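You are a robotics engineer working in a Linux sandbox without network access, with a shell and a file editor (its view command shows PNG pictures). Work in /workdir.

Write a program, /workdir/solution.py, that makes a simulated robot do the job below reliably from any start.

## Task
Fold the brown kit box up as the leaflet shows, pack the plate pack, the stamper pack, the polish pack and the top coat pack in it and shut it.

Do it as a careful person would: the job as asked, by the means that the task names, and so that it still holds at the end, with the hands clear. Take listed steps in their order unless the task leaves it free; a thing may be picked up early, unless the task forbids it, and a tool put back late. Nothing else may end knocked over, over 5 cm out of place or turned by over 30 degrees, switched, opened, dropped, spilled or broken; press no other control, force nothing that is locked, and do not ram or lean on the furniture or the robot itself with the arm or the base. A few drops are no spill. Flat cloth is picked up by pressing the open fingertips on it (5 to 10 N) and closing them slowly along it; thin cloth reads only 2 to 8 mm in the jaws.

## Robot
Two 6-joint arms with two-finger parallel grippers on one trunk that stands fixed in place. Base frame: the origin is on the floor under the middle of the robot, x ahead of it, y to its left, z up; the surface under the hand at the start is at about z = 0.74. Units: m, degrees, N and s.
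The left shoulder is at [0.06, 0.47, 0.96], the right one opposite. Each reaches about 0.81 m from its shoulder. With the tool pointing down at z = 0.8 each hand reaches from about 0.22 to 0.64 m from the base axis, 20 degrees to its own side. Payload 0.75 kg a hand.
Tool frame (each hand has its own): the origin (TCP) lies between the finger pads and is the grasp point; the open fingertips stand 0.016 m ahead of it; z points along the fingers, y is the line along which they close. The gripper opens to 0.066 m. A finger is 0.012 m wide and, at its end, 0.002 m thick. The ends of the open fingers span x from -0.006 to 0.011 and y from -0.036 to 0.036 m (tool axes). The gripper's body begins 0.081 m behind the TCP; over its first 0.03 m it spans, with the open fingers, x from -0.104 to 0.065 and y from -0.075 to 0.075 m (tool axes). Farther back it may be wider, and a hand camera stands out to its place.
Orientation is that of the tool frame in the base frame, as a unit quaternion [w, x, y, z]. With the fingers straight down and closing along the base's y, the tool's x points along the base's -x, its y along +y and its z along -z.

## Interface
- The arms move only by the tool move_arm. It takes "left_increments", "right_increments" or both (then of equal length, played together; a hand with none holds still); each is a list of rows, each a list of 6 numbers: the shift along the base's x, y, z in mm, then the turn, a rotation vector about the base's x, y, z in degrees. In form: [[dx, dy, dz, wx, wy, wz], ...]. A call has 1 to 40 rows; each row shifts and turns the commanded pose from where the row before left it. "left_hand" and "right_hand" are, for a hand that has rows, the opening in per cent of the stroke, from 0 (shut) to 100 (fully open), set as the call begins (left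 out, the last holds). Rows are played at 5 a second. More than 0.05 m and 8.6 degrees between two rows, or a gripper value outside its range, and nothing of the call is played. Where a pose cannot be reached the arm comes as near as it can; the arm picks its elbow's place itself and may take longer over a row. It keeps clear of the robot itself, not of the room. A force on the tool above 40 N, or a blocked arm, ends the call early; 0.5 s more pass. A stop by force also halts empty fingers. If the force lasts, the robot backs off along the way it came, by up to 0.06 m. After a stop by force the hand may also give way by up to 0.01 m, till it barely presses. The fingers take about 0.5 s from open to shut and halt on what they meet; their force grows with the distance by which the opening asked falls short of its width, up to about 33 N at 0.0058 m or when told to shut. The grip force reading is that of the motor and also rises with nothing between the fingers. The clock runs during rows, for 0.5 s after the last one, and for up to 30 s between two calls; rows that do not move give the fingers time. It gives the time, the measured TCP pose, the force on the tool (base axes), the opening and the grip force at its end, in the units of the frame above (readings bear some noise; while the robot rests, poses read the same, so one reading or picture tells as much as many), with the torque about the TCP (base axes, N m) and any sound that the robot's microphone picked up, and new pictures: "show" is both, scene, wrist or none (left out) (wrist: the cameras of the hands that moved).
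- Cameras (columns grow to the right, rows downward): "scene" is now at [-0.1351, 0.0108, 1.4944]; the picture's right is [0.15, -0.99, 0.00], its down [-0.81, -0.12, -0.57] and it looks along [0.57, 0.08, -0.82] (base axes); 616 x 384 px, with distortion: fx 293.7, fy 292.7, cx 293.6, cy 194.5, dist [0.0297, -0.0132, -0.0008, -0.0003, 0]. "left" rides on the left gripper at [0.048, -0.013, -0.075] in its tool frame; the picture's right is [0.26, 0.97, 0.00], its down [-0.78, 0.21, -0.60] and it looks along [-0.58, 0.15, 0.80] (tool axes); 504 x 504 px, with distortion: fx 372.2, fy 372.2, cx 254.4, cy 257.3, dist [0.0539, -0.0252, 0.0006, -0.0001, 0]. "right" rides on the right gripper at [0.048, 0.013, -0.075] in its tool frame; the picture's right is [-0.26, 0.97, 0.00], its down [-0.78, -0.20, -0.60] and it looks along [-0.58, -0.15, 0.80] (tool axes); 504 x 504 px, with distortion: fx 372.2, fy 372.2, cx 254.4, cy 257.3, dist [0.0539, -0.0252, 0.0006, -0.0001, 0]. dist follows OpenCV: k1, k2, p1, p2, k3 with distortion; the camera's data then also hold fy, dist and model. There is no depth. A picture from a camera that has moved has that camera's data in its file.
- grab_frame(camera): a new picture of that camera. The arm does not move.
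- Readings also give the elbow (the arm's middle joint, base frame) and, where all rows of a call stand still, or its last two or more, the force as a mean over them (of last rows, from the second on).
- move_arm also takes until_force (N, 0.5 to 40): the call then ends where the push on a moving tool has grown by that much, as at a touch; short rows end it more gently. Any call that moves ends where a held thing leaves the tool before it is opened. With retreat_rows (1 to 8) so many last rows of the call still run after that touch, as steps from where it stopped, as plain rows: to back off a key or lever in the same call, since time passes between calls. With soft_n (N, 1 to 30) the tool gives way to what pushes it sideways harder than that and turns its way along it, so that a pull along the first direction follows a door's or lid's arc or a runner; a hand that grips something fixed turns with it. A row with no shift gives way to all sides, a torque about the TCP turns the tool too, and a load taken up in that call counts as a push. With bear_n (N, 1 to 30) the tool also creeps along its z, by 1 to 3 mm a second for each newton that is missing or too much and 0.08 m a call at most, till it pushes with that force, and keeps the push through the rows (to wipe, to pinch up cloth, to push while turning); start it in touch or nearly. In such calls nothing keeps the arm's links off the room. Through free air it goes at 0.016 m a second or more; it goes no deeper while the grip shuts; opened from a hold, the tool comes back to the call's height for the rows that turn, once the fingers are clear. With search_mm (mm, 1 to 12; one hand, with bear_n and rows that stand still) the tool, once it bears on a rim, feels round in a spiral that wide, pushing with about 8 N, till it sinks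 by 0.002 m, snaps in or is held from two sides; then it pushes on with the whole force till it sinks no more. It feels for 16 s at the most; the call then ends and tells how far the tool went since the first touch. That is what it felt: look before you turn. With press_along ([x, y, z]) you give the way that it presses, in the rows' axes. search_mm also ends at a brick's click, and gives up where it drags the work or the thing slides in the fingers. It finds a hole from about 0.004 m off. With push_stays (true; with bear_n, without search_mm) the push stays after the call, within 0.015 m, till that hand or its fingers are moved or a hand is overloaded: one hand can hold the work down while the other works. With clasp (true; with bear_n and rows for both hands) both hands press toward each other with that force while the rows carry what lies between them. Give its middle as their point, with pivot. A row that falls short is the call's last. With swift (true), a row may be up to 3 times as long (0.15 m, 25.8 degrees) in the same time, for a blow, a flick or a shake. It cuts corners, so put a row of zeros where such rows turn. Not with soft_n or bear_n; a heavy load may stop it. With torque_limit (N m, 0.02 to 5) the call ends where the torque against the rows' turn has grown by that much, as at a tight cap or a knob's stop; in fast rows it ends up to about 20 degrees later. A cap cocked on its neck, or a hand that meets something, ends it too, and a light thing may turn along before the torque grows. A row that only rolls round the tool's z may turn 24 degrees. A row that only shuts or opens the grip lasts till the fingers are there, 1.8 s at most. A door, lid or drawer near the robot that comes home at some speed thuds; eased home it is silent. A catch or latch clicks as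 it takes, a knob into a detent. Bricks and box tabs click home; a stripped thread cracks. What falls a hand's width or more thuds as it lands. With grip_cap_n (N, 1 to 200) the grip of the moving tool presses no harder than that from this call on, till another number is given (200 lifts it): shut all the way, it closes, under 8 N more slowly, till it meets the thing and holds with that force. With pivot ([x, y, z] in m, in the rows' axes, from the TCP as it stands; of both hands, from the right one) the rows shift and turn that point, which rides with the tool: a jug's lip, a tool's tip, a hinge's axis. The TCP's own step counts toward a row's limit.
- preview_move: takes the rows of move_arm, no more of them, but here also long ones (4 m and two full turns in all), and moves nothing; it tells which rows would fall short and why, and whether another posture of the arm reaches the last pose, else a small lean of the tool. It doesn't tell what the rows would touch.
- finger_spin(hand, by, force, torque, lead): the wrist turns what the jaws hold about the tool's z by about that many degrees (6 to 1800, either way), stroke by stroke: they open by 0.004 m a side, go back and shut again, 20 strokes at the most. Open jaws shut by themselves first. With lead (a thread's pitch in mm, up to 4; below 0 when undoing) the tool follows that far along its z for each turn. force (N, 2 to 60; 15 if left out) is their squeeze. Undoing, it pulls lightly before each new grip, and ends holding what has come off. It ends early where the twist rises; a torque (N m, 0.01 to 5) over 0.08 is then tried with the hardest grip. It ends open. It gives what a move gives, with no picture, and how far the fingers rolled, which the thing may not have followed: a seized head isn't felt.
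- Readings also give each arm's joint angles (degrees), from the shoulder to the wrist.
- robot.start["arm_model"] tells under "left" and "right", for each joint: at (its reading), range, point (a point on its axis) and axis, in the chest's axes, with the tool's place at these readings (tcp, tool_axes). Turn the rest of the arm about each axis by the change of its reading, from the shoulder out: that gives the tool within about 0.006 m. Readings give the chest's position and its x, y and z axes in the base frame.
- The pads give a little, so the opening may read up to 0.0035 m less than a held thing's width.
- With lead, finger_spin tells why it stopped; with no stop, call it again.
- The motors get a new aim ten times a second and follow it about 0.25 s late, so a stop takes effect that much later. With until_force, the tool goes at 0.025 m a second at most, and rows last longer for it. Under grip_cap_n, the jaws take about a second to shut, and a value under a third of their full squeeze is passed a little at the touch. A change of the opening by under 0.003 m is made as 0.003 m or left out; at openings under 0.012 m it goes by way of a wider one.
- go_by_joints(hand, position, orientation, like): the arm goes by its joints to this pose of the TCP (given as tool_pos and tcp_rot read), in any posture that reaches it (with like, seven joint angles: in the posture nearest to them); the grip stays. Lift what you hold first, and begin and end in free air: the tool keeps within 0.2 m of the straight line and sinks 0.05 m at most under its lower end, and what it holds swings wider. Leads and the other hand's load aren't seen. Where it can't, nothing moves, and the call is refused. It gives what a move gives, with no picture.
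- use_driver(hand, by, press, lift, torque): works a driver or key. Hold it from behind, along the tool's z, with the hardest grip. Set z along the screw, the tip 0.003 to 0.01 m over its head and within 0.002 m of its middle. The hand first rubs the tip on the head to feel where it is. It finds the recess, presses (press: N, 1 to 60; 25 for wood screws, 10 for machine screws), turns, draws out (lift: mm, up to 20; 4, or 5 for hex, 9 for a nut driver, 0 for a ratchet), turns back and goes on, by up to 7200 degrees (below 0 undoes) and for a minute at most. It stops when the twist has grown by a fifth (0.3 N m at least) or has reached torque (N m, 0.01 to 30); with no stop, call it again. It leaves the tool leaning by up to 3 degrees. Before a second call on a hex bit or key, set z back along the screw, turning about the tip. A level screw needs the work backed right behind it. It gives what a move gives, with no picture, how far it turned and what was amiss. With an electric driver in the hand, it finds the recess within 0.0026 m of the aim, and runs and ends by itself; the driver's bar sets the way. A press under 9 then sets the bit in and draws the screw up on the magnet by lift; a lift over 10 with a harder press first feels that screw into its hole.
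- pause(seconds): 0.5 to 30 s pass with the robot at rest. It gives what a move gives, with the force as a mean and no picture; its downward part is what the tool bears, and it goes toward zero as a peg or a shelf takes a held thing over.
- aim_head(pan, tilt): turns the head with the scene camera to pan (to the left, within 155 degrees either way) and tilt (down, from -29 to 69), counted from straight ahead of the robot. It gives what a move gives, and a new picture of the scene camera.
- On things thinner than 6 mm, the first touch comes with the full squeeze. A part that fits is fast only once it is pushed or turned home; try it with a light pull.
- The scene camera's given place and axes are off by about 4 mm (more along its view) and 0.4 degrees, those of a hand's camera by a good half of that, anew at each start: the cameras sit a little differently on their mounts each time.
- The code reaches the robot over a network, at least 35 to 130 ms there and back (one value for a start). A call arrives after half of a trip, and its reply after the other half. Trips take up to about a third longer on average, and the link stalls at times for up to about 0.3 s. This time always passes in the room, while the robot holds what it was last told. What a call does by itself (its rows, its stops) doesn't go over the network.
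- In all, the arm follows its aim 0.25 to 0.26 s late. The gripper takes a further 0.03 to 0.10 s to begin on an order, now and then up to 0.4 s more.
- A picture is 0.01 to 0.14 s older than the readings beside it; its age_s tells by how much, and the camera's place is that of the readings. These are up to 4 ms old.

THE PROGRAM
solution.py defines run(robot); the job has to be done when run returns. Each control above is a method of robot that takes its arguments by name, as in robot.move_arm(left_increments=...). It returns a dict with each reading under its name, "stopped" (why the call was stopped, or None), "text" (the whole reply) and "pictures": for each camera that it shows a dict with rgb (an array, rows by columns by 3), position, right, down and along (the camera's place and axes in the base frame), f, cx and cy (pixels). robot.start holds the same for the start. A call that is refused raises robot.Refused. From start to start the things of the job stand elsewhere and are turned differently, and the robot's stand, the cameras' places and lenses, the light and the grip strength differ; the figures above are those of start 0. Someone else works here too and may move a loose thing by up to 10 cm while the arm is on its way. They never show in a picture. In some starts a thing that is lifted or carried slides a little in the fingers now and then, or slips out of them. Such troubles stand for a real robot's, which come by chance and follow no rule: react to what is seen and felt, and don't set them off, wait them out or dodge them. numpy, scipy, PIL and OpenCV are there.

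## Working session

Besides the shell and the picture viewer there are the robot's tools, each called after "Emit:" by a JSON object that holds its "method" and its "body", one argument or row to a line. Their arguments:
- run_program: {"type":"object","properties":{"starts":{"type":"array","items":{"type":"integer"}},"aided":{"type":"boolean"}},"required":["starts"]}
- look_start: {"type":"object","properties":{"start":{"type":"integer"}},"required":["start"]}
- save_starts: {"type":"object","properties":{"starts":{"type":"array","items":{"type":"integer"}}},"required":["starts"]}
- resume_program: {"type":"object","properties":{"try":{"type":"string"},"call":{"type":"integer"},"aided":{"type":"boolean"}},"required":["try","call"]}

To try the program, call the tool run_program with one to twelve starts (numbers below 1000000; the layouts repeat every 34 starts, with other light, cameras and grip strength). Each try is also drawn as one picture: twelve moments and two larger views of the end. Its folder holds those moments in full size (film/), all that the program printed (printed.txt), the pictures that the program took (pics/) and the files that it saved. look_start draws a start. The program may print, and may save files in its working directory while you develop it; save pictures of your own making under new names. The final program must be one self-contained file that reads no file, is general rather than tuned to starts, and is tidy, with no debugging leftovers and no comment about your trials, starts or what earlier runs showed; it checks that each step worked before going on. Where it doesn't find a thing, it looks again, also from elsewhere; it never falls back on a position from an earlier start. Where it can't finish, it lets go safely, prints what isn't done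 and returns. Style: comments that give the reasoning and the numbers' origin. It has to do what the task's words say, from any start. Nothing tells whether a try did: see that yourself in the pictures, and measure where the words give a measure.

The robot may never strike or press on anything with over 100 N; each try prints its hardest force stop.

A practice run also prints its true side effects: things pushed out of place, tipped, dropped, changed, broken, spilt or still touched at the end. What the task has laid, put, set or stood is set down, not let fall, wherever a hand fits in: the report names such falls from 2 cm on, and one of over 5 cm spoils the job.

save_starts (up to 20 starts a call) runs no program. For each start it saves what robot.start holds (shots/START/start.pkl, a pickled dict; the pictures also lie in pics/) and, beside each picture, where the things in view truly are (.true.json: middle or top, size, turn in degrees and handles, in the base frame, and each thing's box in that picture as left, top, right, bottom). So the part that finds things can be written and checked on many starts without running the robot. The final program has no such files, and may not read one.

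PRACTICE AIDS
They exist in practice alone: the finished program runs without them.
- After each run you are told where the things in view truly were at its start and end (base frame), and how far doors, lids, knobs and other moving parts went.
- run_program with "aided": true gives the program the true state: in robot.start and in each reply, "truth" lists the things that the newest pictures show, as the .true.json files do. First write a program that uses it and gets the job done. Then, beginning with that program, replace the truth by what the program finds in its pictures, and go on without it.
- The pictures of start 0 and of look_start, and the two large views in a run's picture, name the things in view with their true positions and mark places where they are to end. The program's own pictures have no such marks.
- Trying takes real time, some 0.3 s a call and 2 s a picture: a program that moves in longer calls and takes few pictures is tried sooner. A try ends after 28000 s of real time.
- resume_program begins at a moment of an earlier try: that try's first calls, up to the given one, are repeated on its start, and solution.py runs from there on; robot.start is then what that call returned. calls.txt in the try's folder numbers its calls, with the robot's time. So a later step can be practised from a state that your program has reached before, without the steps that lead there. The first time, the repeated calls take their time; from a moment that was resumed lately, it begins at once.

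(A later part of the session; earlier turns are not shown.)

```bash
cd /workdir; cat src/1kin.py
```

```text
import copy
import re
from functools import partial

import cv2
import numpy as np
from scipy.linalg import block_diag
from scipy.ndimage import map_coordinates
from scipy.optimize import least_squares
from scipy.spatial import ConvexHull
from scipy.spatial.transform import Rotation

rad, deg, norm = np.radians, np.degrees, np.linalg.norm
U, V, Z = np.eye(3)
TABLE = 0.74
SIDE = {'left': 1.0, 'right': -1.0}


def turn(vector):
    return Rotation.from_rotvec(vector).as_matrix()


def turn_between(start, end):
    return Rotation.from_matrix(end @ start.T).as_rotvec()


def unit(vector):
    return np.asarray(vector, float) / norm(vector)


def frame(along, camera_side):
    """Tool axes with the fingers along one direction and the camera toward another."""
    z = unit(along)
    x = unit(camera_side - z * (camera_side @ z))
    return np.c_[x, np.cross(z, x), z]


# ---------------------------------------------------------------- arm geometry
# Link lengths and joint ranges are those of robot.start['arm_model'].
UPPER_ARM = np.array([0.05955, 0, 0.3])
FOREARM, WRIST_TO_TCP = 0.3, 0.1998
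LINK_TO_TOOL = turn(V * np.pi / 2)
# The joints' ranges less a margin, which also keeps off the stretched elbow
# and the straight wrist, where the robot's own solver would leave our path.
LOWEST, HIGHEST = rad([-170, -100, 24, -170, 10, -172]), rad([170, 68, 175, 170, 124, 172])


def shoulder(side):
    return np.array([0.06, 0.47 * side, 0.96])


def chain(side, q):
    """TCP place and axes, and each joint's place and axis."""
    waist = turn(Z * -side * q[0])
    upper = waist @ turn(V * q[1])
    fore = upper @ turn(V * (q[2] - np.pi / 2))
    rolled = fore @ turn(U * -side * q[3])
    bent = rolled @ turn(V * q[4])
    top = shoulder(side)
    elbow = top + upper @ UPPER_ARM
    wrist = elbow + fore[:, 0] * FOREARM
    axes = [-side * Z, waist[:, 1], waist[:, 1], -side * fore[:, 0], rolled[:, 1], -side * bent[:, 0]]
    return (wrist + bent[:, 0] * WRIST_TO_TCP, bent @ turn(U * -side * q[5]) @ LINK_TO_TOOL,
            np.array([top, top, elbow, wrist, wrist, wrist]), np.array(axes))


def forward(side, q):
    return chain(side, q)[:2]


def jacobian(side, q, spot=np.zeros(3)):
    """Turn (rows 0-2) and shift (rows 3-5) of a spot on the tool for each joint."""
    place, axes, points, lines = chain(side, q)
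    return np.vstack([lines.T, np.cross(lines, place + axes @ spot - points).T])


def inverse(side, place, axes):
    """Joint angles with the elbow up and the wrist bent down; None if out of reach."""
    to_wrist = place - axes[:, 2] * WRIST_TO_TCP - shoulder(side)
    span, upper = norm(to_wrist), norm(UPPER_ARM)
    if not 0.1 < span < upper + FOREARM:
        return None
    crank = np.arctan2(UPPER_ARM[0], UPPER_ARM[2])
    heading = np.arctan2(to_wrist[1], to_wrist[0])
    lean = (np.arctan2(norm(to_wrist[:2]), to_wrist[2]) - crank
            - np.arccos((upper ** 2 + span ** 2 - FOREARM ** 2) / (2 * upper * span)))
    bend = np.pi + crank - np.arccos((upper ** 2 + FOREARM ** 2 - span ** 2) / (2 * upper * FOREARM))
    rest = (turn(Z * heading) @ turn(V * (lean + bend - np.pi / 2))).T @ axes @ LINK_TO_TOOL.T
    return np.array([-side * heading, lean, bend, -side * np.arctan2(rest[1, 0], -rest[2, 0]),
                     np.arccos(np.clip(rest[0, 0], -1, 1)), -side * np.arctan2(rest[0, 1], rest[0, 2])])
```

```bash
cd /workdir; cat src/2mot.py src/3box.py
```

```text
# ---------------------------------------------------------------- motion
# The joints are springs (N m/rad, from torque readings against deflection)
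# with a dead band of friction, and they hang below their command.
STIFFNESS = np.array([43, 265, 227, 10.4, 37.1, 10.4])
STROKE = 0.066
FINGERTIP = np.array([0.0025, 0, 0.016])
ROW_TIME, ROW_SHIFT, ROW_TURN, ROWS_A_CALL = 0.2, 0.048, rad(8.4), 40


class Stuck(Exception):
    """The job cannot go on."""


class Hand:
    """One arm. Its joints truly stand at their readings plus `offset`."""

    def __init__(self, name, reply):
        self.name, self.side = name, SIDE[name]
        self.offset = np.zeros(6)
        self.shift = np.zeros(3)        # of the arm's base
        self.mount = np.zeros(3)        # of its camera, in tool axes
        self.sag = np.zeros(6)          # what the joints hang by beyond `hanging`
        self.heading = np.zeros(6)      # which side of its dead band each joint is on
        self.push, self.give = np.zeros(3), np.zeros(6)
        self.spot = FINGERTIP           # the point of the tool that paths are given for
        self.read(reply)
        self.goal = self.q.copy()
        self.order = self.q - self.hanging(self.q)
        # At the start the command stands a centimetre above the tool, straight down.
        self.command = (np.array(reply[name + '_tool_pos']) + 0.01 * Z, frame(-Z, -U))

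    def read(self, reply):
        """The joint readings are rounded; the finer tool pose sharpens them."""
        rounded = rad(np.delete(reply[self.name + '_joint angles'], 2))
        axes = Rotation.from_quat(np.roll(reply[self.name + '_tcp_rot'], -1)).as_matrix()
        place, seen = forward(self.side, rounded)
        noise = np.repeat([0.002, 0.0001], 3)
        error = np.r_[turn_between(seen, axes), reply[self.name + '_tool_pos'] - place] / noise
        slope = jacobian(self.side, rounded) / noise[:, None]
        self.q = rounded + np.linalg.solve(slope.T @ slope + np.eye(6) / 0.0006 ** 2, slope.T @ error)
        self.gap = reply[self.name + '_finger_gap']
        self.force, self.torque = np.array([reply[self.name + '_contact_force'], reply[self.name + '_wrist_torque']])

    def reach(self, q):
        return norm((chain(self.side, q)[2][3] - shoulder(self.side))[:2])

    def hanging(self, q):
        """Sag and friction are fits of the readings against the commands, by how far out the wrist stands."""
        return self.sag + rad([0, 3.2 * self.reach(q) - 0.1, 0.85 - 1.2 * self.reach(q), 0, 0, 0])

    def dead_band(self, q):
        return rad([0.2, 0.14 + 1.3 * self.reach(q), 0.55, 0, 0, 0])

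    def pose(self, q=None):
        place, axes = forward(self.side, (self.q if q is None else q) + self.offset)
        return place + self.shift + axes @ self.spot, axes

    def joints_for(self, place, axes):
        q = inverse(self.side, place - self.shift - axes @ self.spot, axes)
        if q is None:
            return None
        # Near the end of its range the wrist's roll may fall some degrees short, which does no harm.
        allowed = np.clip(q - self.offset, LOWEST, HIGHEST)
        return allowed if np.all(np.abs(allowed + self.offset - q) < rad([0.1] * 5 + [8])) else None

    def give_way(self, waist=False):
        """Let the soft joints stay as they are bent, so that across the fingers the spot exerts just the push."""
        bent = self.q - self.goal
        self.give = np.array([bent[0] if waist else self.give[0], 0, 0, bent[3], bent[4], 0])

    def command_for(self, q, push):
        """The pose to order so that the joints come to q and the spot exerts `push`."""
        self.heading = np.clip(self.heading + (q - self.goal) / rad(0.08), -1, 1)
        self.goal = q
        load = jacobian(self.side, q + self.offset, self.spot)[3:].T @ push / STIFFNESS
        self.order = q + self.dead_band(q) * self.heading - self.hanging(q) + load + self.give
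        return forward(self.side, self.order)


def rows_between(start, end, shift, angle):
    return max(1, int(np.ceil(max(norm(end[0] - start[0]) / shift, norm(turn_between(start[1], end[1])) / angle))))


def between(start, end, share):
    return start[0] + (end[0] - start[0]) * share, turn(turn_between(start[1], end[1]) * share) @ start[1]


class Rig:
    """Both arms, moved along paths of true poses."""

    def __init__(self, robot):
        self.robot = robot
        self.hands = {name: Hand(name, robot.start) for name in SIDE}
        self.laden = False      # whether a hand carries a pack
        self.calls = 0  #D

    def take(self, reply):
        self.calls += 1  #D
        self.reply = reply
        for hand in self.hands.values():
            hand.read(reply)
        log_reply(self, reply)  #D
        return reply

    def picture(self, camera):
        self.calls += 1  #D
        reply = self.robot.grab_frame(camera=camera)
        log_truth(reply)  #D
        return reply['pictures'][camera]

    def wait(self, seconds):
        while seconds > 0:
            self.take(self.robot.pause(seconds=float(np.clip(seconds, 0.5, 30))))
            seconds -= 30

    def send(self, orders, options):
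        """Turn commanded poses into rows and play them."""
        while orders:
            rows = {hand.name + '_increments': [] for hand in orders[0]}
            for order in orders[:ROWS_A_CALL]:
                for hand, aim in order.items():
                    rows[hand.name + '_increments'].append(list(np.r_[(aim[0] - hand.command[0]) * 1000,
                                                                      deg(turn_between(hand.command[1], aim[1]))]))
                    hand.command = aim
            reply, done = self.take(self.robot.move_arm(**rows, **options)), ROWS_A_CALL
            stopped = reply['stopped'] or ('out of reach' if 'out of reach' in reply['text'] else '')
            if 'left the tool' in stopped and not self.laden:
                # Card that lay against both fingers counts as held, and may well leave one of them.
                done = int(re.search(r'row (\d+)', stopped).group(1))
                aims = {hand: orders[done - 1].get(hand, hand.command) for hand in self.hands.values()}
                self.rebase()
                self.send([{hand: between(hand.command, aim, share) for hand, aim in aims.items()} for share in (0.5, 1)], {})
            elif stopped:
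                self.rebase()
                for hand in self.hands.values():
                    hand.goal, hand.push = hand.q.copy(), np.zeros(3)
                raise Stuck('the arm fell short (%s)' % stopped)
            orders = orders[done:]

    def rebase(self):
        """After a stop the robot has changed both arms' commands; this sets them outright to where they stand."""
        def stops(hand):
            hand.command = place, axes = forward(hand.side, hand.q - hand.hanging(hand.q))
            return self.take(self.robot.go_by_joints(hand=hand.name, like=list(self.reply[hand.name + '_joint angles']), position=list(place),
                                                     orientation=list(np.roll(Rotation.from_matrix(axes).as_quat(), 1))))['stopped']

        for _ in range(3):
            if not any([stops(hand) for hand in self.hands.values()]):
                break

    def play(self, tracks, push=None, opening=None, rest=1, free=True, ramp=3, **options):
        """Play one list of joint angles for each hand, all of one length."""
        before = {hand: (hand.goal, hand.push) for hand in tracks}
        for hand in tracks:
            hand.push = np.array((push or {}).get(hand, np.zeros(3)), float)
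            hand.give = hand.give * hand.push.any()
        count, orders = len(next(iter(tracks.values()))), [{hand: hand.command for hand in tracks}]
        for i in range(count):
            share, last = min(1, (i + 1) / min(count, ramp)), orders[-1]
            aims = {hand: hand.command_for(track[i], before[hand][1] * (1 - share) + hand.push * share)
                    for hand, track in tracks.items()}
            parts = max(rows_between(last[hand], aim, ROW_SHIFT, ROW_TURN) for hand, aim in aims.items())
            orders += [{hand: between(last[hand], aim, (k + 1) / parts) for hand, aim in aims.items()}
                       for k in range(parts)]
        for hand, gap in (opening or {}).items():
            options[hand.name + '_hand'] = float(np.clip(100 * gap / STROKE, 0, 100))
        self.send(orders[1:] + orders[-1:] * rest, options)
        if free:
            for hand in tracks:
                if hand.pose()[0][2] - hand.pose(hand.goal)[0][2] > 0.012:
                    hand.goal = hand.q.copy()
                    raise Stuck('something is in the way of the %s hand' % hand.name)
                moved = np.ptp([before[hand][0], *tracks[hand]], axis=0) > hand.dead_band(hand.q) * 0.7
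                # In a stretched arm the misses of shoulder and elbow nearly cancel, so they are only learnt together.
                moved[1:3] |= moved[1:3].any() and hand.q[2] < rad(70)
                hand.sag = hand.sag + 0.6 * moved * (hand.q - hand.goal)

    def move(self, paths, speed=0.1, spin=35, **options):
        """Straight lines through each hand's list of poses, the hands in step."""
        last = {hand: hand.pose(hand.goal) for hand in paths}
        tracks = {hand: [] for hand in paths}
        for i in range(max(map(len, paths.values()))):
            aims = {hand: path[min(i, len(path) - 1)] for hand, path in paths.items()}
            count = max(rows_between(last[hand], aim, speed * ROW_TIME, rad(spin) * ROW_TIME)
                        for hand, aim in aims.items())
            for hand, aim in aims.items():
                tracks[hand] += [hand.joints_for(*between(last[hand], aim, (k + 1) / count)) for k in range(count)]
                if any(q is None for q in tracks[hand]):
                    raise Stuck('the %s hand cannot reach %s' % (hand.name, aim[0].round(3)))
            last = aims
        self.play(tracks, **options)

    def swing(self, aims, **options):
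        """Through free air by the joints, which cannot run into a joint's stop."""
        ends = {hand: hand.joints_for(*aim) for hand, aim in aims.items()}
        for hand, end in ends.items():
            if end is None:
                raise Stuck('the %s hand cannot reach %s' % (hand.name, aims[hand][0].round(3)))
        count = max(max(rows_between(hand.pose(hand.goal), aims[hand], 0.035, rad(7)),
                        int(np.abs(end - hand.goal).max() / rad(7.5))) for hand, end in ends.items())
        self.play({hand: np.linspace(hand.goal, end, count + 1)[1:] for hand, end in ends.items()}, **options)

    def settle(self, hand, pose, within=0.002, **options):
        """Go to a pose in free air. The joints' friction lets a miss be mended only by coming again."""
        self.move({hand: [pose]}, **options)
        for _ in range(2):
            if norm(hand.pose()[0] - pose[0]) > within:
                self.move({hand: [(pose[0] + 0.008 * Z, pose[1]), pose]}, speed=0.03)

# ---------------------------------------------------------------- the box
# The box's own frame, in mm: u toward the side that is far from the robot, v toward
# the lid, z up, from the middle of the base. It is mirrored with the layout, so
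# one set of moves serves whichever way the lid points.
CARD = 1.5


def both_halves(half):
    return half + [(-u, v) for u, v in reversed(half)]


# name: (parent, a point on the crease, direction from the crease out, outline when flat)
PANELS = {
    'base': (None, (0, 0), U, both_halves([(91, -94.6), (91, 94.6)])),
    'front': ('base', (0, -94.6), -V, both_halves([(93, -94.6), (93, -146.7)])),
    'top': ('front', (0, -146.7), -V, both_halves([(89.3, -146.7), (89.3, -151.4)])),
    'inner': ('top', (0, -151.4), -V, both_halves([(89.3, -151.4), (86.3, -201)])),
    'back': ('base', (0, 94.6), V, both_halves([(91, 94.6), (91, 146.7)])),
    'lid': ('back', (0, 146.7), V, both_halves([(87.5, 146.7), (87.5, 328.7)])),
    'flap': ('lid', (0, 328.7), V, both_halves([(85, 328.7), (72, 373)])),
}
for _end, _sign in (('far', 1), ('near', -1)):
    for _name, _parent, _crease, _out, _outline in (
            ('side', 'base', (91, 0), U, [(91, -92.1), (143.2, -92.1), (143.2, 92.1), (91, 92.1)]),
            ('front ear', _end + ' side', (117, -92.1), -V,
             [(93.5, -92.1), (93.5, -151), (132, -151), (141.7, -131), (141.7, -92.1)]),
            ('back ear', _end + ' side', (117, 92.1), V,
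             [(93.5, 92.1), (93.5, 148), (132, 148), (141.7, 129), (141.7, 92.1)]),
            ('wing', 'lid', (87.5, 240), U,
             [(87.5, 151.5), (103, 157), (117, 173), (130, 200), (130, 308), (87.5, 325.4)])):
        PANELS[_end + ' ' + _name] = (_parent, (_sign * _crease[0], _crease[1]), _out * [_sign, 1, 1],
                                      [(_sign * u, v) for u, v in _outline])


def fold(out, angle):
    """The turn that lifts the direction `out` toward z by an angle in degrees."""
    return (np.eye(3) + np.sin(rad(angle)) * (np.outer(Z, out) - np.outer(out, Z))
            + (np.cos(rad(angle)) - 1) * (np.outer(out, out) + np.outer(Z, Z)))


class Box:
    def __init__(self, x, y, yaw, mirror):
        """yaw turns the robot's x into u; mirror is +1 with the lid to the left."""
        self.x, self.y, self.yaw, self.mirror = x, y, yaw, mirror
        self.angle = {name: 0.0 for name in PANELS if name != 'base'}

    @property
    def axes(self):
        return turn(Z * self.yaw) * [1, self.mirror, 1]

    def world(self, point):
        return np.asarray(point) / 1000 @ self.axes.T + [self.x, self.y, TABLE]

    def local(self, place):
        return (place - [self.x, self.y, TABLE]) @ self.axes * 1000

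    def pose(self, point, along, camera_side):
        return self.world(point), frame(self.axes @ along, self.axes @ camera_side)

    def placing(self, name, angles=None):
        """Matrix and shift that carry a panel from its flat place to where it is now."""
        parent, crease, out, _ = PANELS[name]
        if parent is None:
            return np.eye(3), np.zeros(3)
        matrix, shift = self.placing(parent, angles)
        own = fold(out, (angles or {}).get(name, self.angle[name]))
        crease = np.r_[crease, CARD / 2]
        return matrix @ own, shift + matrix @ (crease - own @ crease)

    def on(self, name, flat, angles=None):
        matrix, shift = self.placing(name, angles)
        return np.asarray(flat) @ matrix.T + shift


def carried_by(name):
    """A panel and all that hang on it."""
    return [name] + [panel for child in PANELS if PANELS[child][0] == name for panel in carried_by(child)]
```

```bash
cd /workdir; cat src/4see.py
```

```text
# ---------------------------------------------------------------- seeing
CARD_WARMTH = 0.41      # log(red / blue) of the card less that of the table, in any light


class View:
    """A picture, and the camera's place and axes as far as they are known."""

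    def __init__(self, picture):
        self.place = np.array(picture['position'])
        self.axes = np.array([picture[key] for key in ('right', 'down', 'along')]).T
        self.focal, self.centre = np.array([picture['f'], picture['fy']]), np.array([picture['cx'], picture['cy']])
        self.lens = np.array(picture['dist'], float)
        self.rgb = cv2.GaussianBlur(picture['rgb'].astype(np.float32), (0, 0), 0.8) + 3
        self.level = self.rgb.mean(axis=2)
        self.warmth = np.log(self.rgb[..., 0] / self.rgb[..., 2])

    def nudged(self, error, pivot):
        """The same picture from a camera turned about a pivot and shifted."""
        other, matrix = copy.copy(self), turn(error[:3])
        other.place, other.axes = pivot + matrix @ (self.place - pivot) + error[3:], matrix @ self.axes
        return other

    def project(self, places):
        seen = (places - self.place) @ self.axes
        x, y = np.moveaxis(np.clip(seen[..., :2] / np.maximum(seen[..., 2:], 0.005), -1.3, 1.3), -1, 0)
        k1, k2, p1, p2, _ = self.lens
        r2 = x * x + y * y
        scale = 1 + k1 * r2 + k2 * r2 * r2
        return self.centre + self.focal * np.stack([x * scale + 2 * p1 * x * y + p2 * (r2 + 2 * x * x),
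                                                    y * scale + 2 * p2 * x * y + p1 * (r2 + 2 * y * y)], -1)

    def rays(self, pixels):
        flat = cv2.undistortPoints(((pixels - self.centre) / self.focal).reshape(-1, 1, 2), np.eye(3), self.lens)
        return np.c_[flat[:, 0], np.ones(len(flat))] @ self.axes.T

    def inside(self, pixels, margin=2):
        return np.all((pixels > margin) & (pixels < np.array(self.level.shape[::-1]) - 1 - margin), axis=-1)


def sample(image, pixels):
    return map_coordinates(image, [pixels[..., 1], pixels[..., 0]], order=1, mode='nearest')


def rim_of(outline, step=4.0):
    """Points along a convex outline, each with its edge's direction and outward normal."""
    corners = np.c_[outline, np.zeros(len(outline))]
    rows = []
    for start, end in zip(corners, np.roll(corners, -1, axis=0)):
        count, along = int(norm(end - start) / step), unit(end - start)
        out = np.cross(along, Z) * np.sign(np.cross(along, Z) @ (start - corners.mean(axis=0)))
        rows += [(start + (end - start) * (k + 0.5) / count, along, out) for k in range(count)]
    return np.array(rows)


RIMS = {name: rim_of(panel[3]) for name, panel in PANELS.items()}
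HULLS = {name: ConvexHull(panel[3]).equations for name, panel in PANELS.items()}


def meets(box, origin, rays, names=PANELS, margin=0.0):
    """For each ray, how many of its lengths off it first meets one of the panels."""
    origin, rays = box.local(origin), rays @ box.axes * 1000
    first = np.full(len(rays), np.inf)
    for name in names:
        matrix, shift = box.placing(name)
        start, way = (origin - shift) @ matrix, rays @ matrix
        far = (CARD / 2 - start[2]) / (way[:, 2] + 1e-12)
        flat = start[:2] + way[:, :2] * far[:, None]
        hit = (far > 0) & np.all(flat @ HULLS[name][:, :2].T + HULLS[name][:, 2] < margin, axis=1)
        first = np.where(hit, np.minimum(first, far), first)
    return first


def silhouette(box, view, skip=()):
    """The rim points that stand against the table: {panel: flat points}, and their normals in the picture."""
    points, normals, beyond = {}, [], []
    for name in PANELS:
        matrix, shift = box.placing(name)
        rim = RIMS[name] @ matrix.T
        sight = rim[:, 0] + shift - box.local(view.place)
        across = np.cross(sight, rim[:, 1])
        across *= (np.sign(np.sum(across * rim[:, 2], axis=1)) / norm(across, axis=1))[:, None]
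        # Of the card's two faces, the one whose edge lies farther out makes the outline.
        flat = RIMS[name][:, 0] + np.outer(across @ matrix[:, 2] > 0, Z * CARD)
        places = flat @ matrix.T + shift
        pixels = view.project(box.world(places))
        along = view.project(box.world(places + rim[:, 1])) - pixels
        normal = along[:, ::-1] * [1, -1] / (norm(along, axis=1)[:, None] + 1e-9)
        normal *= np.sign(np.sum(normal * (view.project(box.world(places + across)) - pixels), axis=1))[:, None]
        keep = view.inside(pixels) & (name not in skip)
        points[name] = flat[keep]
        normals.append(normal[keep])
        beyond.append((places + across * norm(sight, axis=1)[:, None] * 4 / view.focal[0])[keep])
    free = np.isinf(meets(box, view.place, box.world(np.vstack(beyond)) - view.place, margin=1.5))
    parts = np.split(free, np.cumsum([len(part) for part in points.values()]))
    return {name: flat[part] for (name, flat), part in zip(points.items(), parts)}, np.vstack(normals)[free]


def card_edges(view, pixels, normals, reach):
    """How far along each normal card gives way to table, and whether it does."""
    steps = np.arange(-reach - 4, reach + 4.1, 0.5)
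    lines = pixels[:, None] + steps[:, None] * normals[:, None]
    warmth, level = sample(view.warmth, lines), sample(view.level, lines)
    drop = warmth[:, 2:-10] - warmth[:, 10:-2]
    # The table is half as bright again as the card; the black arms are far darker than either.
    ratio = level[:, 12:] / level[:, :-12]
    slope = (warmth[:, 4:-8] - warmth[:, 8:-4]) * ((drop > 0.45 * CARD_WARMTH) & (ratio > 0.8) & (ratio < 3.2)
                                                   & view.inside(lines[:, 6:-6]))
    steps = steps[6:-6]
    best = np.argmax(slope * (1 - 0.4 * np.abs(steps) / reach), axis=1)
    near = slope * (np.abs(steps - steps[best][:, None]) < 1.6)
    found = (near.max(axis=1, initial=0) > 0) & (np.abs(steps[best]) < reach)
    return (near ** 2 @ steps) / (np.sum(near ** 2, axis=1) + 1e-9), found


class Fit:
    """Lays the model's outline on a picture by moving the camera, the box and its creases.

    `doubt` is the covariance of the camera's turn and shift and of the box's x, y and yaw;
    `creases` gives the deviation in degrees of those creases that may have moved.
    """

    def __init__(self, view, box, doubt, creases, reach, skip=()):
        prior = block_diag(doubt, np.diag(np.square(list(creases.values()), dtype=float)))
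        root = np.linalg.cholesky(prior)

        def state(x):
            values, moved = root @ x, copy.deepcopy(box)
            moved.x, moved.y, moved.yaw = np.array([box.x, box.y, box.yaw]) + values[6:9]
            for name, change in zip(creases, values[9:]):
                moved.angle[name] += change
            return view.nudged(values[:6], view.place), moved

        def outline(x, points):
            seen, moved = state(x)
            return seen.project(moved.world(np.vstack([moved.on(name, flat) for name, flat in points.items()])))

        x, weight = np.zeros(len(prior)), np.eye(len(prior))
        self.count, self.share = 0, 0.0
        for span in [r for r in (60, 60, 40, 40, 28, 20, 14, 9, 6) if r <= reach] + [4, 3, 3]:
            points, normals = silhouette(state(x)[1], state(x)[0], skip)
            pixels = outline(x, points)
            misses, found = card_edges(view, pixels, normals, span)
            if found.sum() < 8:
                self.count = 0
                break
            slope = np.stack([np.sum((outline(x + 1e-4 * step, points) - pixels) * normals, axis=1)[found] / 1e-4
                              for step in np.eye(len(x))], axis=1)
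            change, noise = np.zeros(len(x)), max(0.7, span / 6)
            for _ in range(8):
                left = misses[found] - slope @ change
                # Neighbouring points share their errors, so six count as one.
                trust = 1 / (noise ** 2 + left ** 2) / 6
                weight = slope.T @ (slope * trust[:, None]) + np.eye(len(x))
                change = np.linalg.solve(weight, slope.T @ (trust * misses[found]) - x)
            x = x + change
            self.count, self.share = int(np.sum(np.abs(left) < 1.5)), np.sum(np.abs(left) < 1.5) / len(found)
        self.view, self.box = state(x)
        self.change, self.strain = (root @ x)[:9], norm(x)
        self.doubt = (root @ np.linalg.inv(weight) @ root.T)[:9, :9]


class Survey:
    """Where the box, the cameras and the arms truly are, with one covariance for all.

    The state holds the box's x, y and yaw, the scene camera's turn and shift, and for each
    arm its joint offsets, the shift of its base and that of its camera on the mount.
    """
    BOX, SCENE, ARM = slice(0, 3), slice(3, 9), {'left': slice(9, 21), 'right': slice(21, 33)}

    def __init__(self, rig, box):
        self.rig, self.box = rig, box
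        self.scene = np.zeros(6)
        arm = np.r_[rad([0.8, 0.8, 0.8, 3, 3, 3]), [0.012] * 3, 0.0015, 0.0015, 0.003]
        self.doubt = np.diag(np.r_[0.01, 0.01, 0.05, [rad(0.45)] * 3, [0.004] * 3, arm, arm] ** 2)

    def loosen(self, shift, yaw):
        """The box may have moved by so many mm and degrees."""
        self.doubt[self.BOX, self.BOX] += np.diag([shift / 1000, shift / 1000, rad(yaw)]) ** 2

    def view(self, camera, picture):
        """The picture from the camera's true place, and how that place hangs on the state."""
        view, slope = View(picture), np.zeros((9, len(self.doubt)))
        slope[6:, self.BOX] = np.eye(3)
        if camera == 'scene':
            slope[:6, self.SCENE] = np.eye(6)
            return view.nudged(self.scene, view.place), slope
        hand = self.rig.hands[camera]
        (read, read_axes), (place, axes) = forward(hand.side, hand.q), forward(hand.side, hand.q + hand.offset)
        slope[:6, self.ARM[camera]] = np.c_[jacobian(hand.side, hand.q + hand.offset, (view.place - read) @ read_axes),
                                            np.vstack([np.zeros((3, 6)), np.c_[np.eye(3), axes]])]
        error = np.r_[turn_between(read_axes, axes), place + hand.shift + axes @ hand.mount - read]
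        return view.nudged(error, read), slope

    def learn(self, slope, prior, change, posterior):
        gain = self.doubt @ slope.T @ np.linalg.inv(prior)
        self.doubt = self.doubt + gain @ (posterior - prior) @ gain.T
        step = gain @ change
        self.box.x, self.box.y, self.box.yaw = np.array([self.box.x, self.box.y, self.box.yaw]) + step[self.BOX]
        self.scene = self.scene + step[self.SCENE]
        for name, hand in self.rig.hands.items():
            offset, shift, mount = np.split(step[self.ARM[name]], [6, 9])
            hand.offset, hand.shift, hand.mount = hand.offset + offset, hand.shift + shift, hand.mount + mount

    def see(self, camera, picture, creases=None, reach=14, skip=()):
        """Refine the state from a picture; None if the box isn't where it was expected."""
        view, slope = self.view(camera, picture)
        own = [rad(0.03)] * 3 + [0.0003] * 3 if camera == 'scene' else [rad(0.25)] * 3 + [0.0008] * 3
        prior = slope @ self.doubt @ slope.T + np.diag(np.r_[own, 1e-5, 1e-5, 1e-5] ** 2)
        folded = {name: 3.0 for name, angle in self.box.angle.items() if angle > 2 and name not in skip}
        fit = Fit(view, self.box, prior, {**folded, **(creases or {})}, reach, skip)
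        log_fit(self, camera, fit)  #D
        if fit.count < 30 or fit.strain > 7:
            return None
        self.learn(slope, prior, fit.change, fit.doubt)
        self.box.angle.update({name: fit.box.angle[name] for name in creases or ()})
        return fit

    def touched(self, hand, height):
        """The fingertip rests on something so many mm above the table."""
        place, axes = hand.pose()
        slope = np.zeros((1, len(self.doubt)))
        slope[0, self.ARM[hand.name]] = np.r_[jacobian(hand.side, hand.q + hand.offset, hand.spot)[5], Z, 0, 0, 0]
        miss = TABLE + height / 1000 + 0.005 * abs(axes[2, 0]) - place[2]
        prior = slope @ self.doubt @ slope.T
        share = prior / (prior + 0.001 ** 2)
        if abs(miss) < 3 * np.sqrt(prior[0, 0]) + 0.003:
            self.learn(slope, prior, share[0] * miss, prior * (1 - share))


def table_grid(step):
    """Places on the table's plane, in rows along x and columns along y."""
    x, y = np.meshgrid(np.arange(0.1, 0.85, step), np.arange(-0.75, 0.75, step), indexing='ij')
    return np.stack([x, y, np.full_like(x, TABLE)], axis=-1)


def table_colour(view, places=None):
    """A camera's white: the table is the brightest thing that there is much of, at these places or in the whole picture."""
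    colours = view.rgb.reshape(-1, 3)
    if places is not None:
        pixels = view.project(places)
        colours = view.rgb[tuple(pixels[view.inside(pixels)].astype(int).T[::-1])]
    level = colours.sum(axis=1)
    return np.median(colours[level > np.percentile(level, 70)], axis=0)


def cardness(view, white):
    """+1 on card, -1 on the table, 0 on what hides them."""
    tint = np.log(view.rgb / white)
    warmth, green = tint[..., 0] - tint[..., 2], tint[..., 1] - (tint[..., 0] + tint[..., 2]) / 2
    lit = view.level > 0.3 * white.mean()
    card = lit & (np.abs(warmth - 1.1 * CARD_WARMTH) < 0.22) & (np.abs(green) < 0.12)
    table = (view.level > 0.5 * white.mean()) & (np.abs(warmth) < 0.18) & (np.abs(green) < 0.08)
    return card.astype(np.float32) - table


def search(view, white, box, yaws, edge=0.0, bonus=0.0):
    """Where the box, folded as it is, best matches the scene picture: score, card covered, x, y, yaw.

    The floor this side of the table's `edge` is as brown as the card, and is left out. A bonus
    for the box's last known place keeps an arm that hides part of it from misleading the search.
    """
    step, half = 0.004, 100
    grid = table_grid(step)
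    pixels = view.project(grid)
    seen = np.pad(sample(cardness(view, white), pixels) * view.inside(pixels) * (grid[..., 0] > edge), half)
    best = (-np.inf,)
    for yaw in yaws:
        trial, shape = copy.copy(box), np.zeros((2 * half + 1,) * 2, np.float32)
        trial.yaw = yaw
        for name, panel in PANELS.items():
            sight = trial.world(trial.on(name, np.c_[panel[3], np.zeros(len(panel[3]))])) - view.place
            shadow = view.place + sight * (TABLE - view.place[2]) / sight[:, 2:]
            cv2.fillPoly(shape, [np.round((shadow[:, 1::-1] - [box.y, box.x]) / step + half).astype(np.int32)], 1)
        # Card inside the outline and table in a band round it both count for a match.
        banded = shape - 2 * (cv2.dilate(shape, np.ones((9, 9))) - shape)
        score = cv2.matchTemplate(seen, banded, cv2.TM_CCORR) / np.abs(banded).sum()
        score += bonus * (np.hypot(norm(grid[..., :2] - [box.x, box.y], axis=-1), 0.15 * (yaw - box.yaw)) < 0.012)
        at = np.unravel_index(score.argmax(), score.shape)
        covered = np.sum(shape * seen[at[0]:at[0] + len(shape), at[1]:at[1] + len(shape)])
        best = max(best, (score[at], covered, *grid[at][:2], yaw))
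    return best


# The packs: length, width and height in mm, and the hue of their print in degrees.
PACKS = {'plate': ((125, 55, 18), 303), 'stamper': ((60, 32, 26), 212),
         'polish': ((70, 28, 26), 163), 'top coat': ((70, 28, 26), 0)}


def pack_corners(name, x, y, yaw, lift, pitch=0.0, roll=0.0):
    """The corners of a pack whose middle is `lift` higher than if it lay on the table."""
    half = np.array(PACKS[name][0]) / 2000
    corners = half * [(a, b, c) for a in (-1, 1) for b in (-1, 1) for c in (-1, 1)]
    return corners @ Rotation.from_euler('ZYX', [yaw, pitch, roll]).as_matrix().T + [x, y, TABLE + half[2] + lift]


def patch_place(view, pixels):
    """Where a patch's middle lies at half a pack's height, and how far that is along the camera's axis."""
    ray = view.rays(pixels.mean(axis=0))[0]
    far = (TABLE + 0.012 - view.place[2]) / ray[2]
    return (view.place + ray * far)[:2], far


def pack_pixels(view, white, name):
    """The largest patch of the pack's hue that lies over the table."""
    red, green, blue = np.moveaxis(np.log(view.rgb / white), -1, 0)
    colour = (red - green + 1.155j * ((red + green) / 2 - blue)) * np.exp(-1j * rad(PACKS[name][1]))
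    strength = np.abs(colour) * (np.abs(np.angle(colour)) < rad(24)) * (view.level > 0.16 * white.mean())
    # Glare pales the print, so the limit follows the strongest colour nearby.
    mask = strength > np.clip(0.5 * cv2.dilate(strength.astype(np.float32), np.ones((7, 7))), 0.12, 0.3)
    mask = cv2.morphologyEx(mask.astype(np.uint8), cv2.MORPH_OPEN, np.ones((2, 2)))
    # The white lettering splits the patch, so pieces a few pixels apart count as one.
    labels = cv2.connectedComponents(cv2.dilate(mask, np.ones((7, 7))))[1]
    best = np.zeros((0, 2))
    for label in np.flatnonzero(np.bincount(labels[(mask > 0) & (strength > 0.3)]) > 12):
        pixels = np.argwhere((labels == label) & (mask > 0))[:, ::-1] - 0.5
        (x, y), far = patch_place(view, pixels)
        if far > 0 and 0.15 < x < 0.85 and abs(y) < 0.75 and len(pixels) > len(best):
            best = pixels
    return best


def find_pack(view, white, name):
    """The x, y, yaw and lift at which the pack's outline matches its patch to a few mm, or None."""
    pixels = pack_pixels(view, white, name)
    if len(pixels) < 25:
        return None
    ways = np.array([np.cos(rad(np.arange(0, 360, 10))), np.sin(rad(np.arange(0, 360, 10)))])
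    extent = (pixels @ ways).max(axis=0)
    middle, far = patch_place(view, pixels)

    def lying(x, y, yaw, hidden):
        """Shade or a wall may hide a share of its sides, from the foot up."""
        corners = pack_corners(name, x, y, yaw, 0)
        corners[::2] += np.clip(hidden, 0, 1) * (corners[1::2] - corners[::2])
        return corners

    def best_of(corners, guesses, scales):
        """Blur makes the patch a little larger or smaller all round; the first unknown is by how much."""
        def misses(state):
            return np.r_[(view.project(corners(*state[1:])) @ ways).max(axis=0) + state[0] - extent, 3 * state[0]]

        best = min((least_squares(misses, [0, *guess], x_scale=[1, *scales]) for guess in guesses), key=lambda fit: fit.cost)
        return best.x[1:], 1000 * far / view.focal[0] * np.sqrt(np.mean(best.fun ** 2))

    near = far < 0.5
    flat, misfit = best_of(lying, [(*middle, yaw, 0.3) for yaw in rad([0, 60, 120])], (0.002, 0.002, 0.1, 0.2))
    if near:
        # One that has slipped from the fingers may lie on another or lean on a wall, which only a hand's camera can tell.
        raised, raised_misfit = best_of(partial(pack_corners, name), [(*flat[:3], 0.015, pitch, 0) for pitch in rad([-25, 0, 25])],
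                                        (0.002, 0.002, 0.1, 0.002, 0.1, 0.1))
        log_pack(name, far, flat, misfit, raised, raised_misfit)  #D
        if raised_misfit < min(1.5, 0.6 * misfit) and 0.009 < raised[3] < 0.06:
            return raised[:4]
    if not near and misfit > 2.8: log_pack(name, far, flat, misfit, flat, 0)  #D
    return np.r_[flat[:3], 0] if misfit < (2.5 if near else 3.5) else None
```

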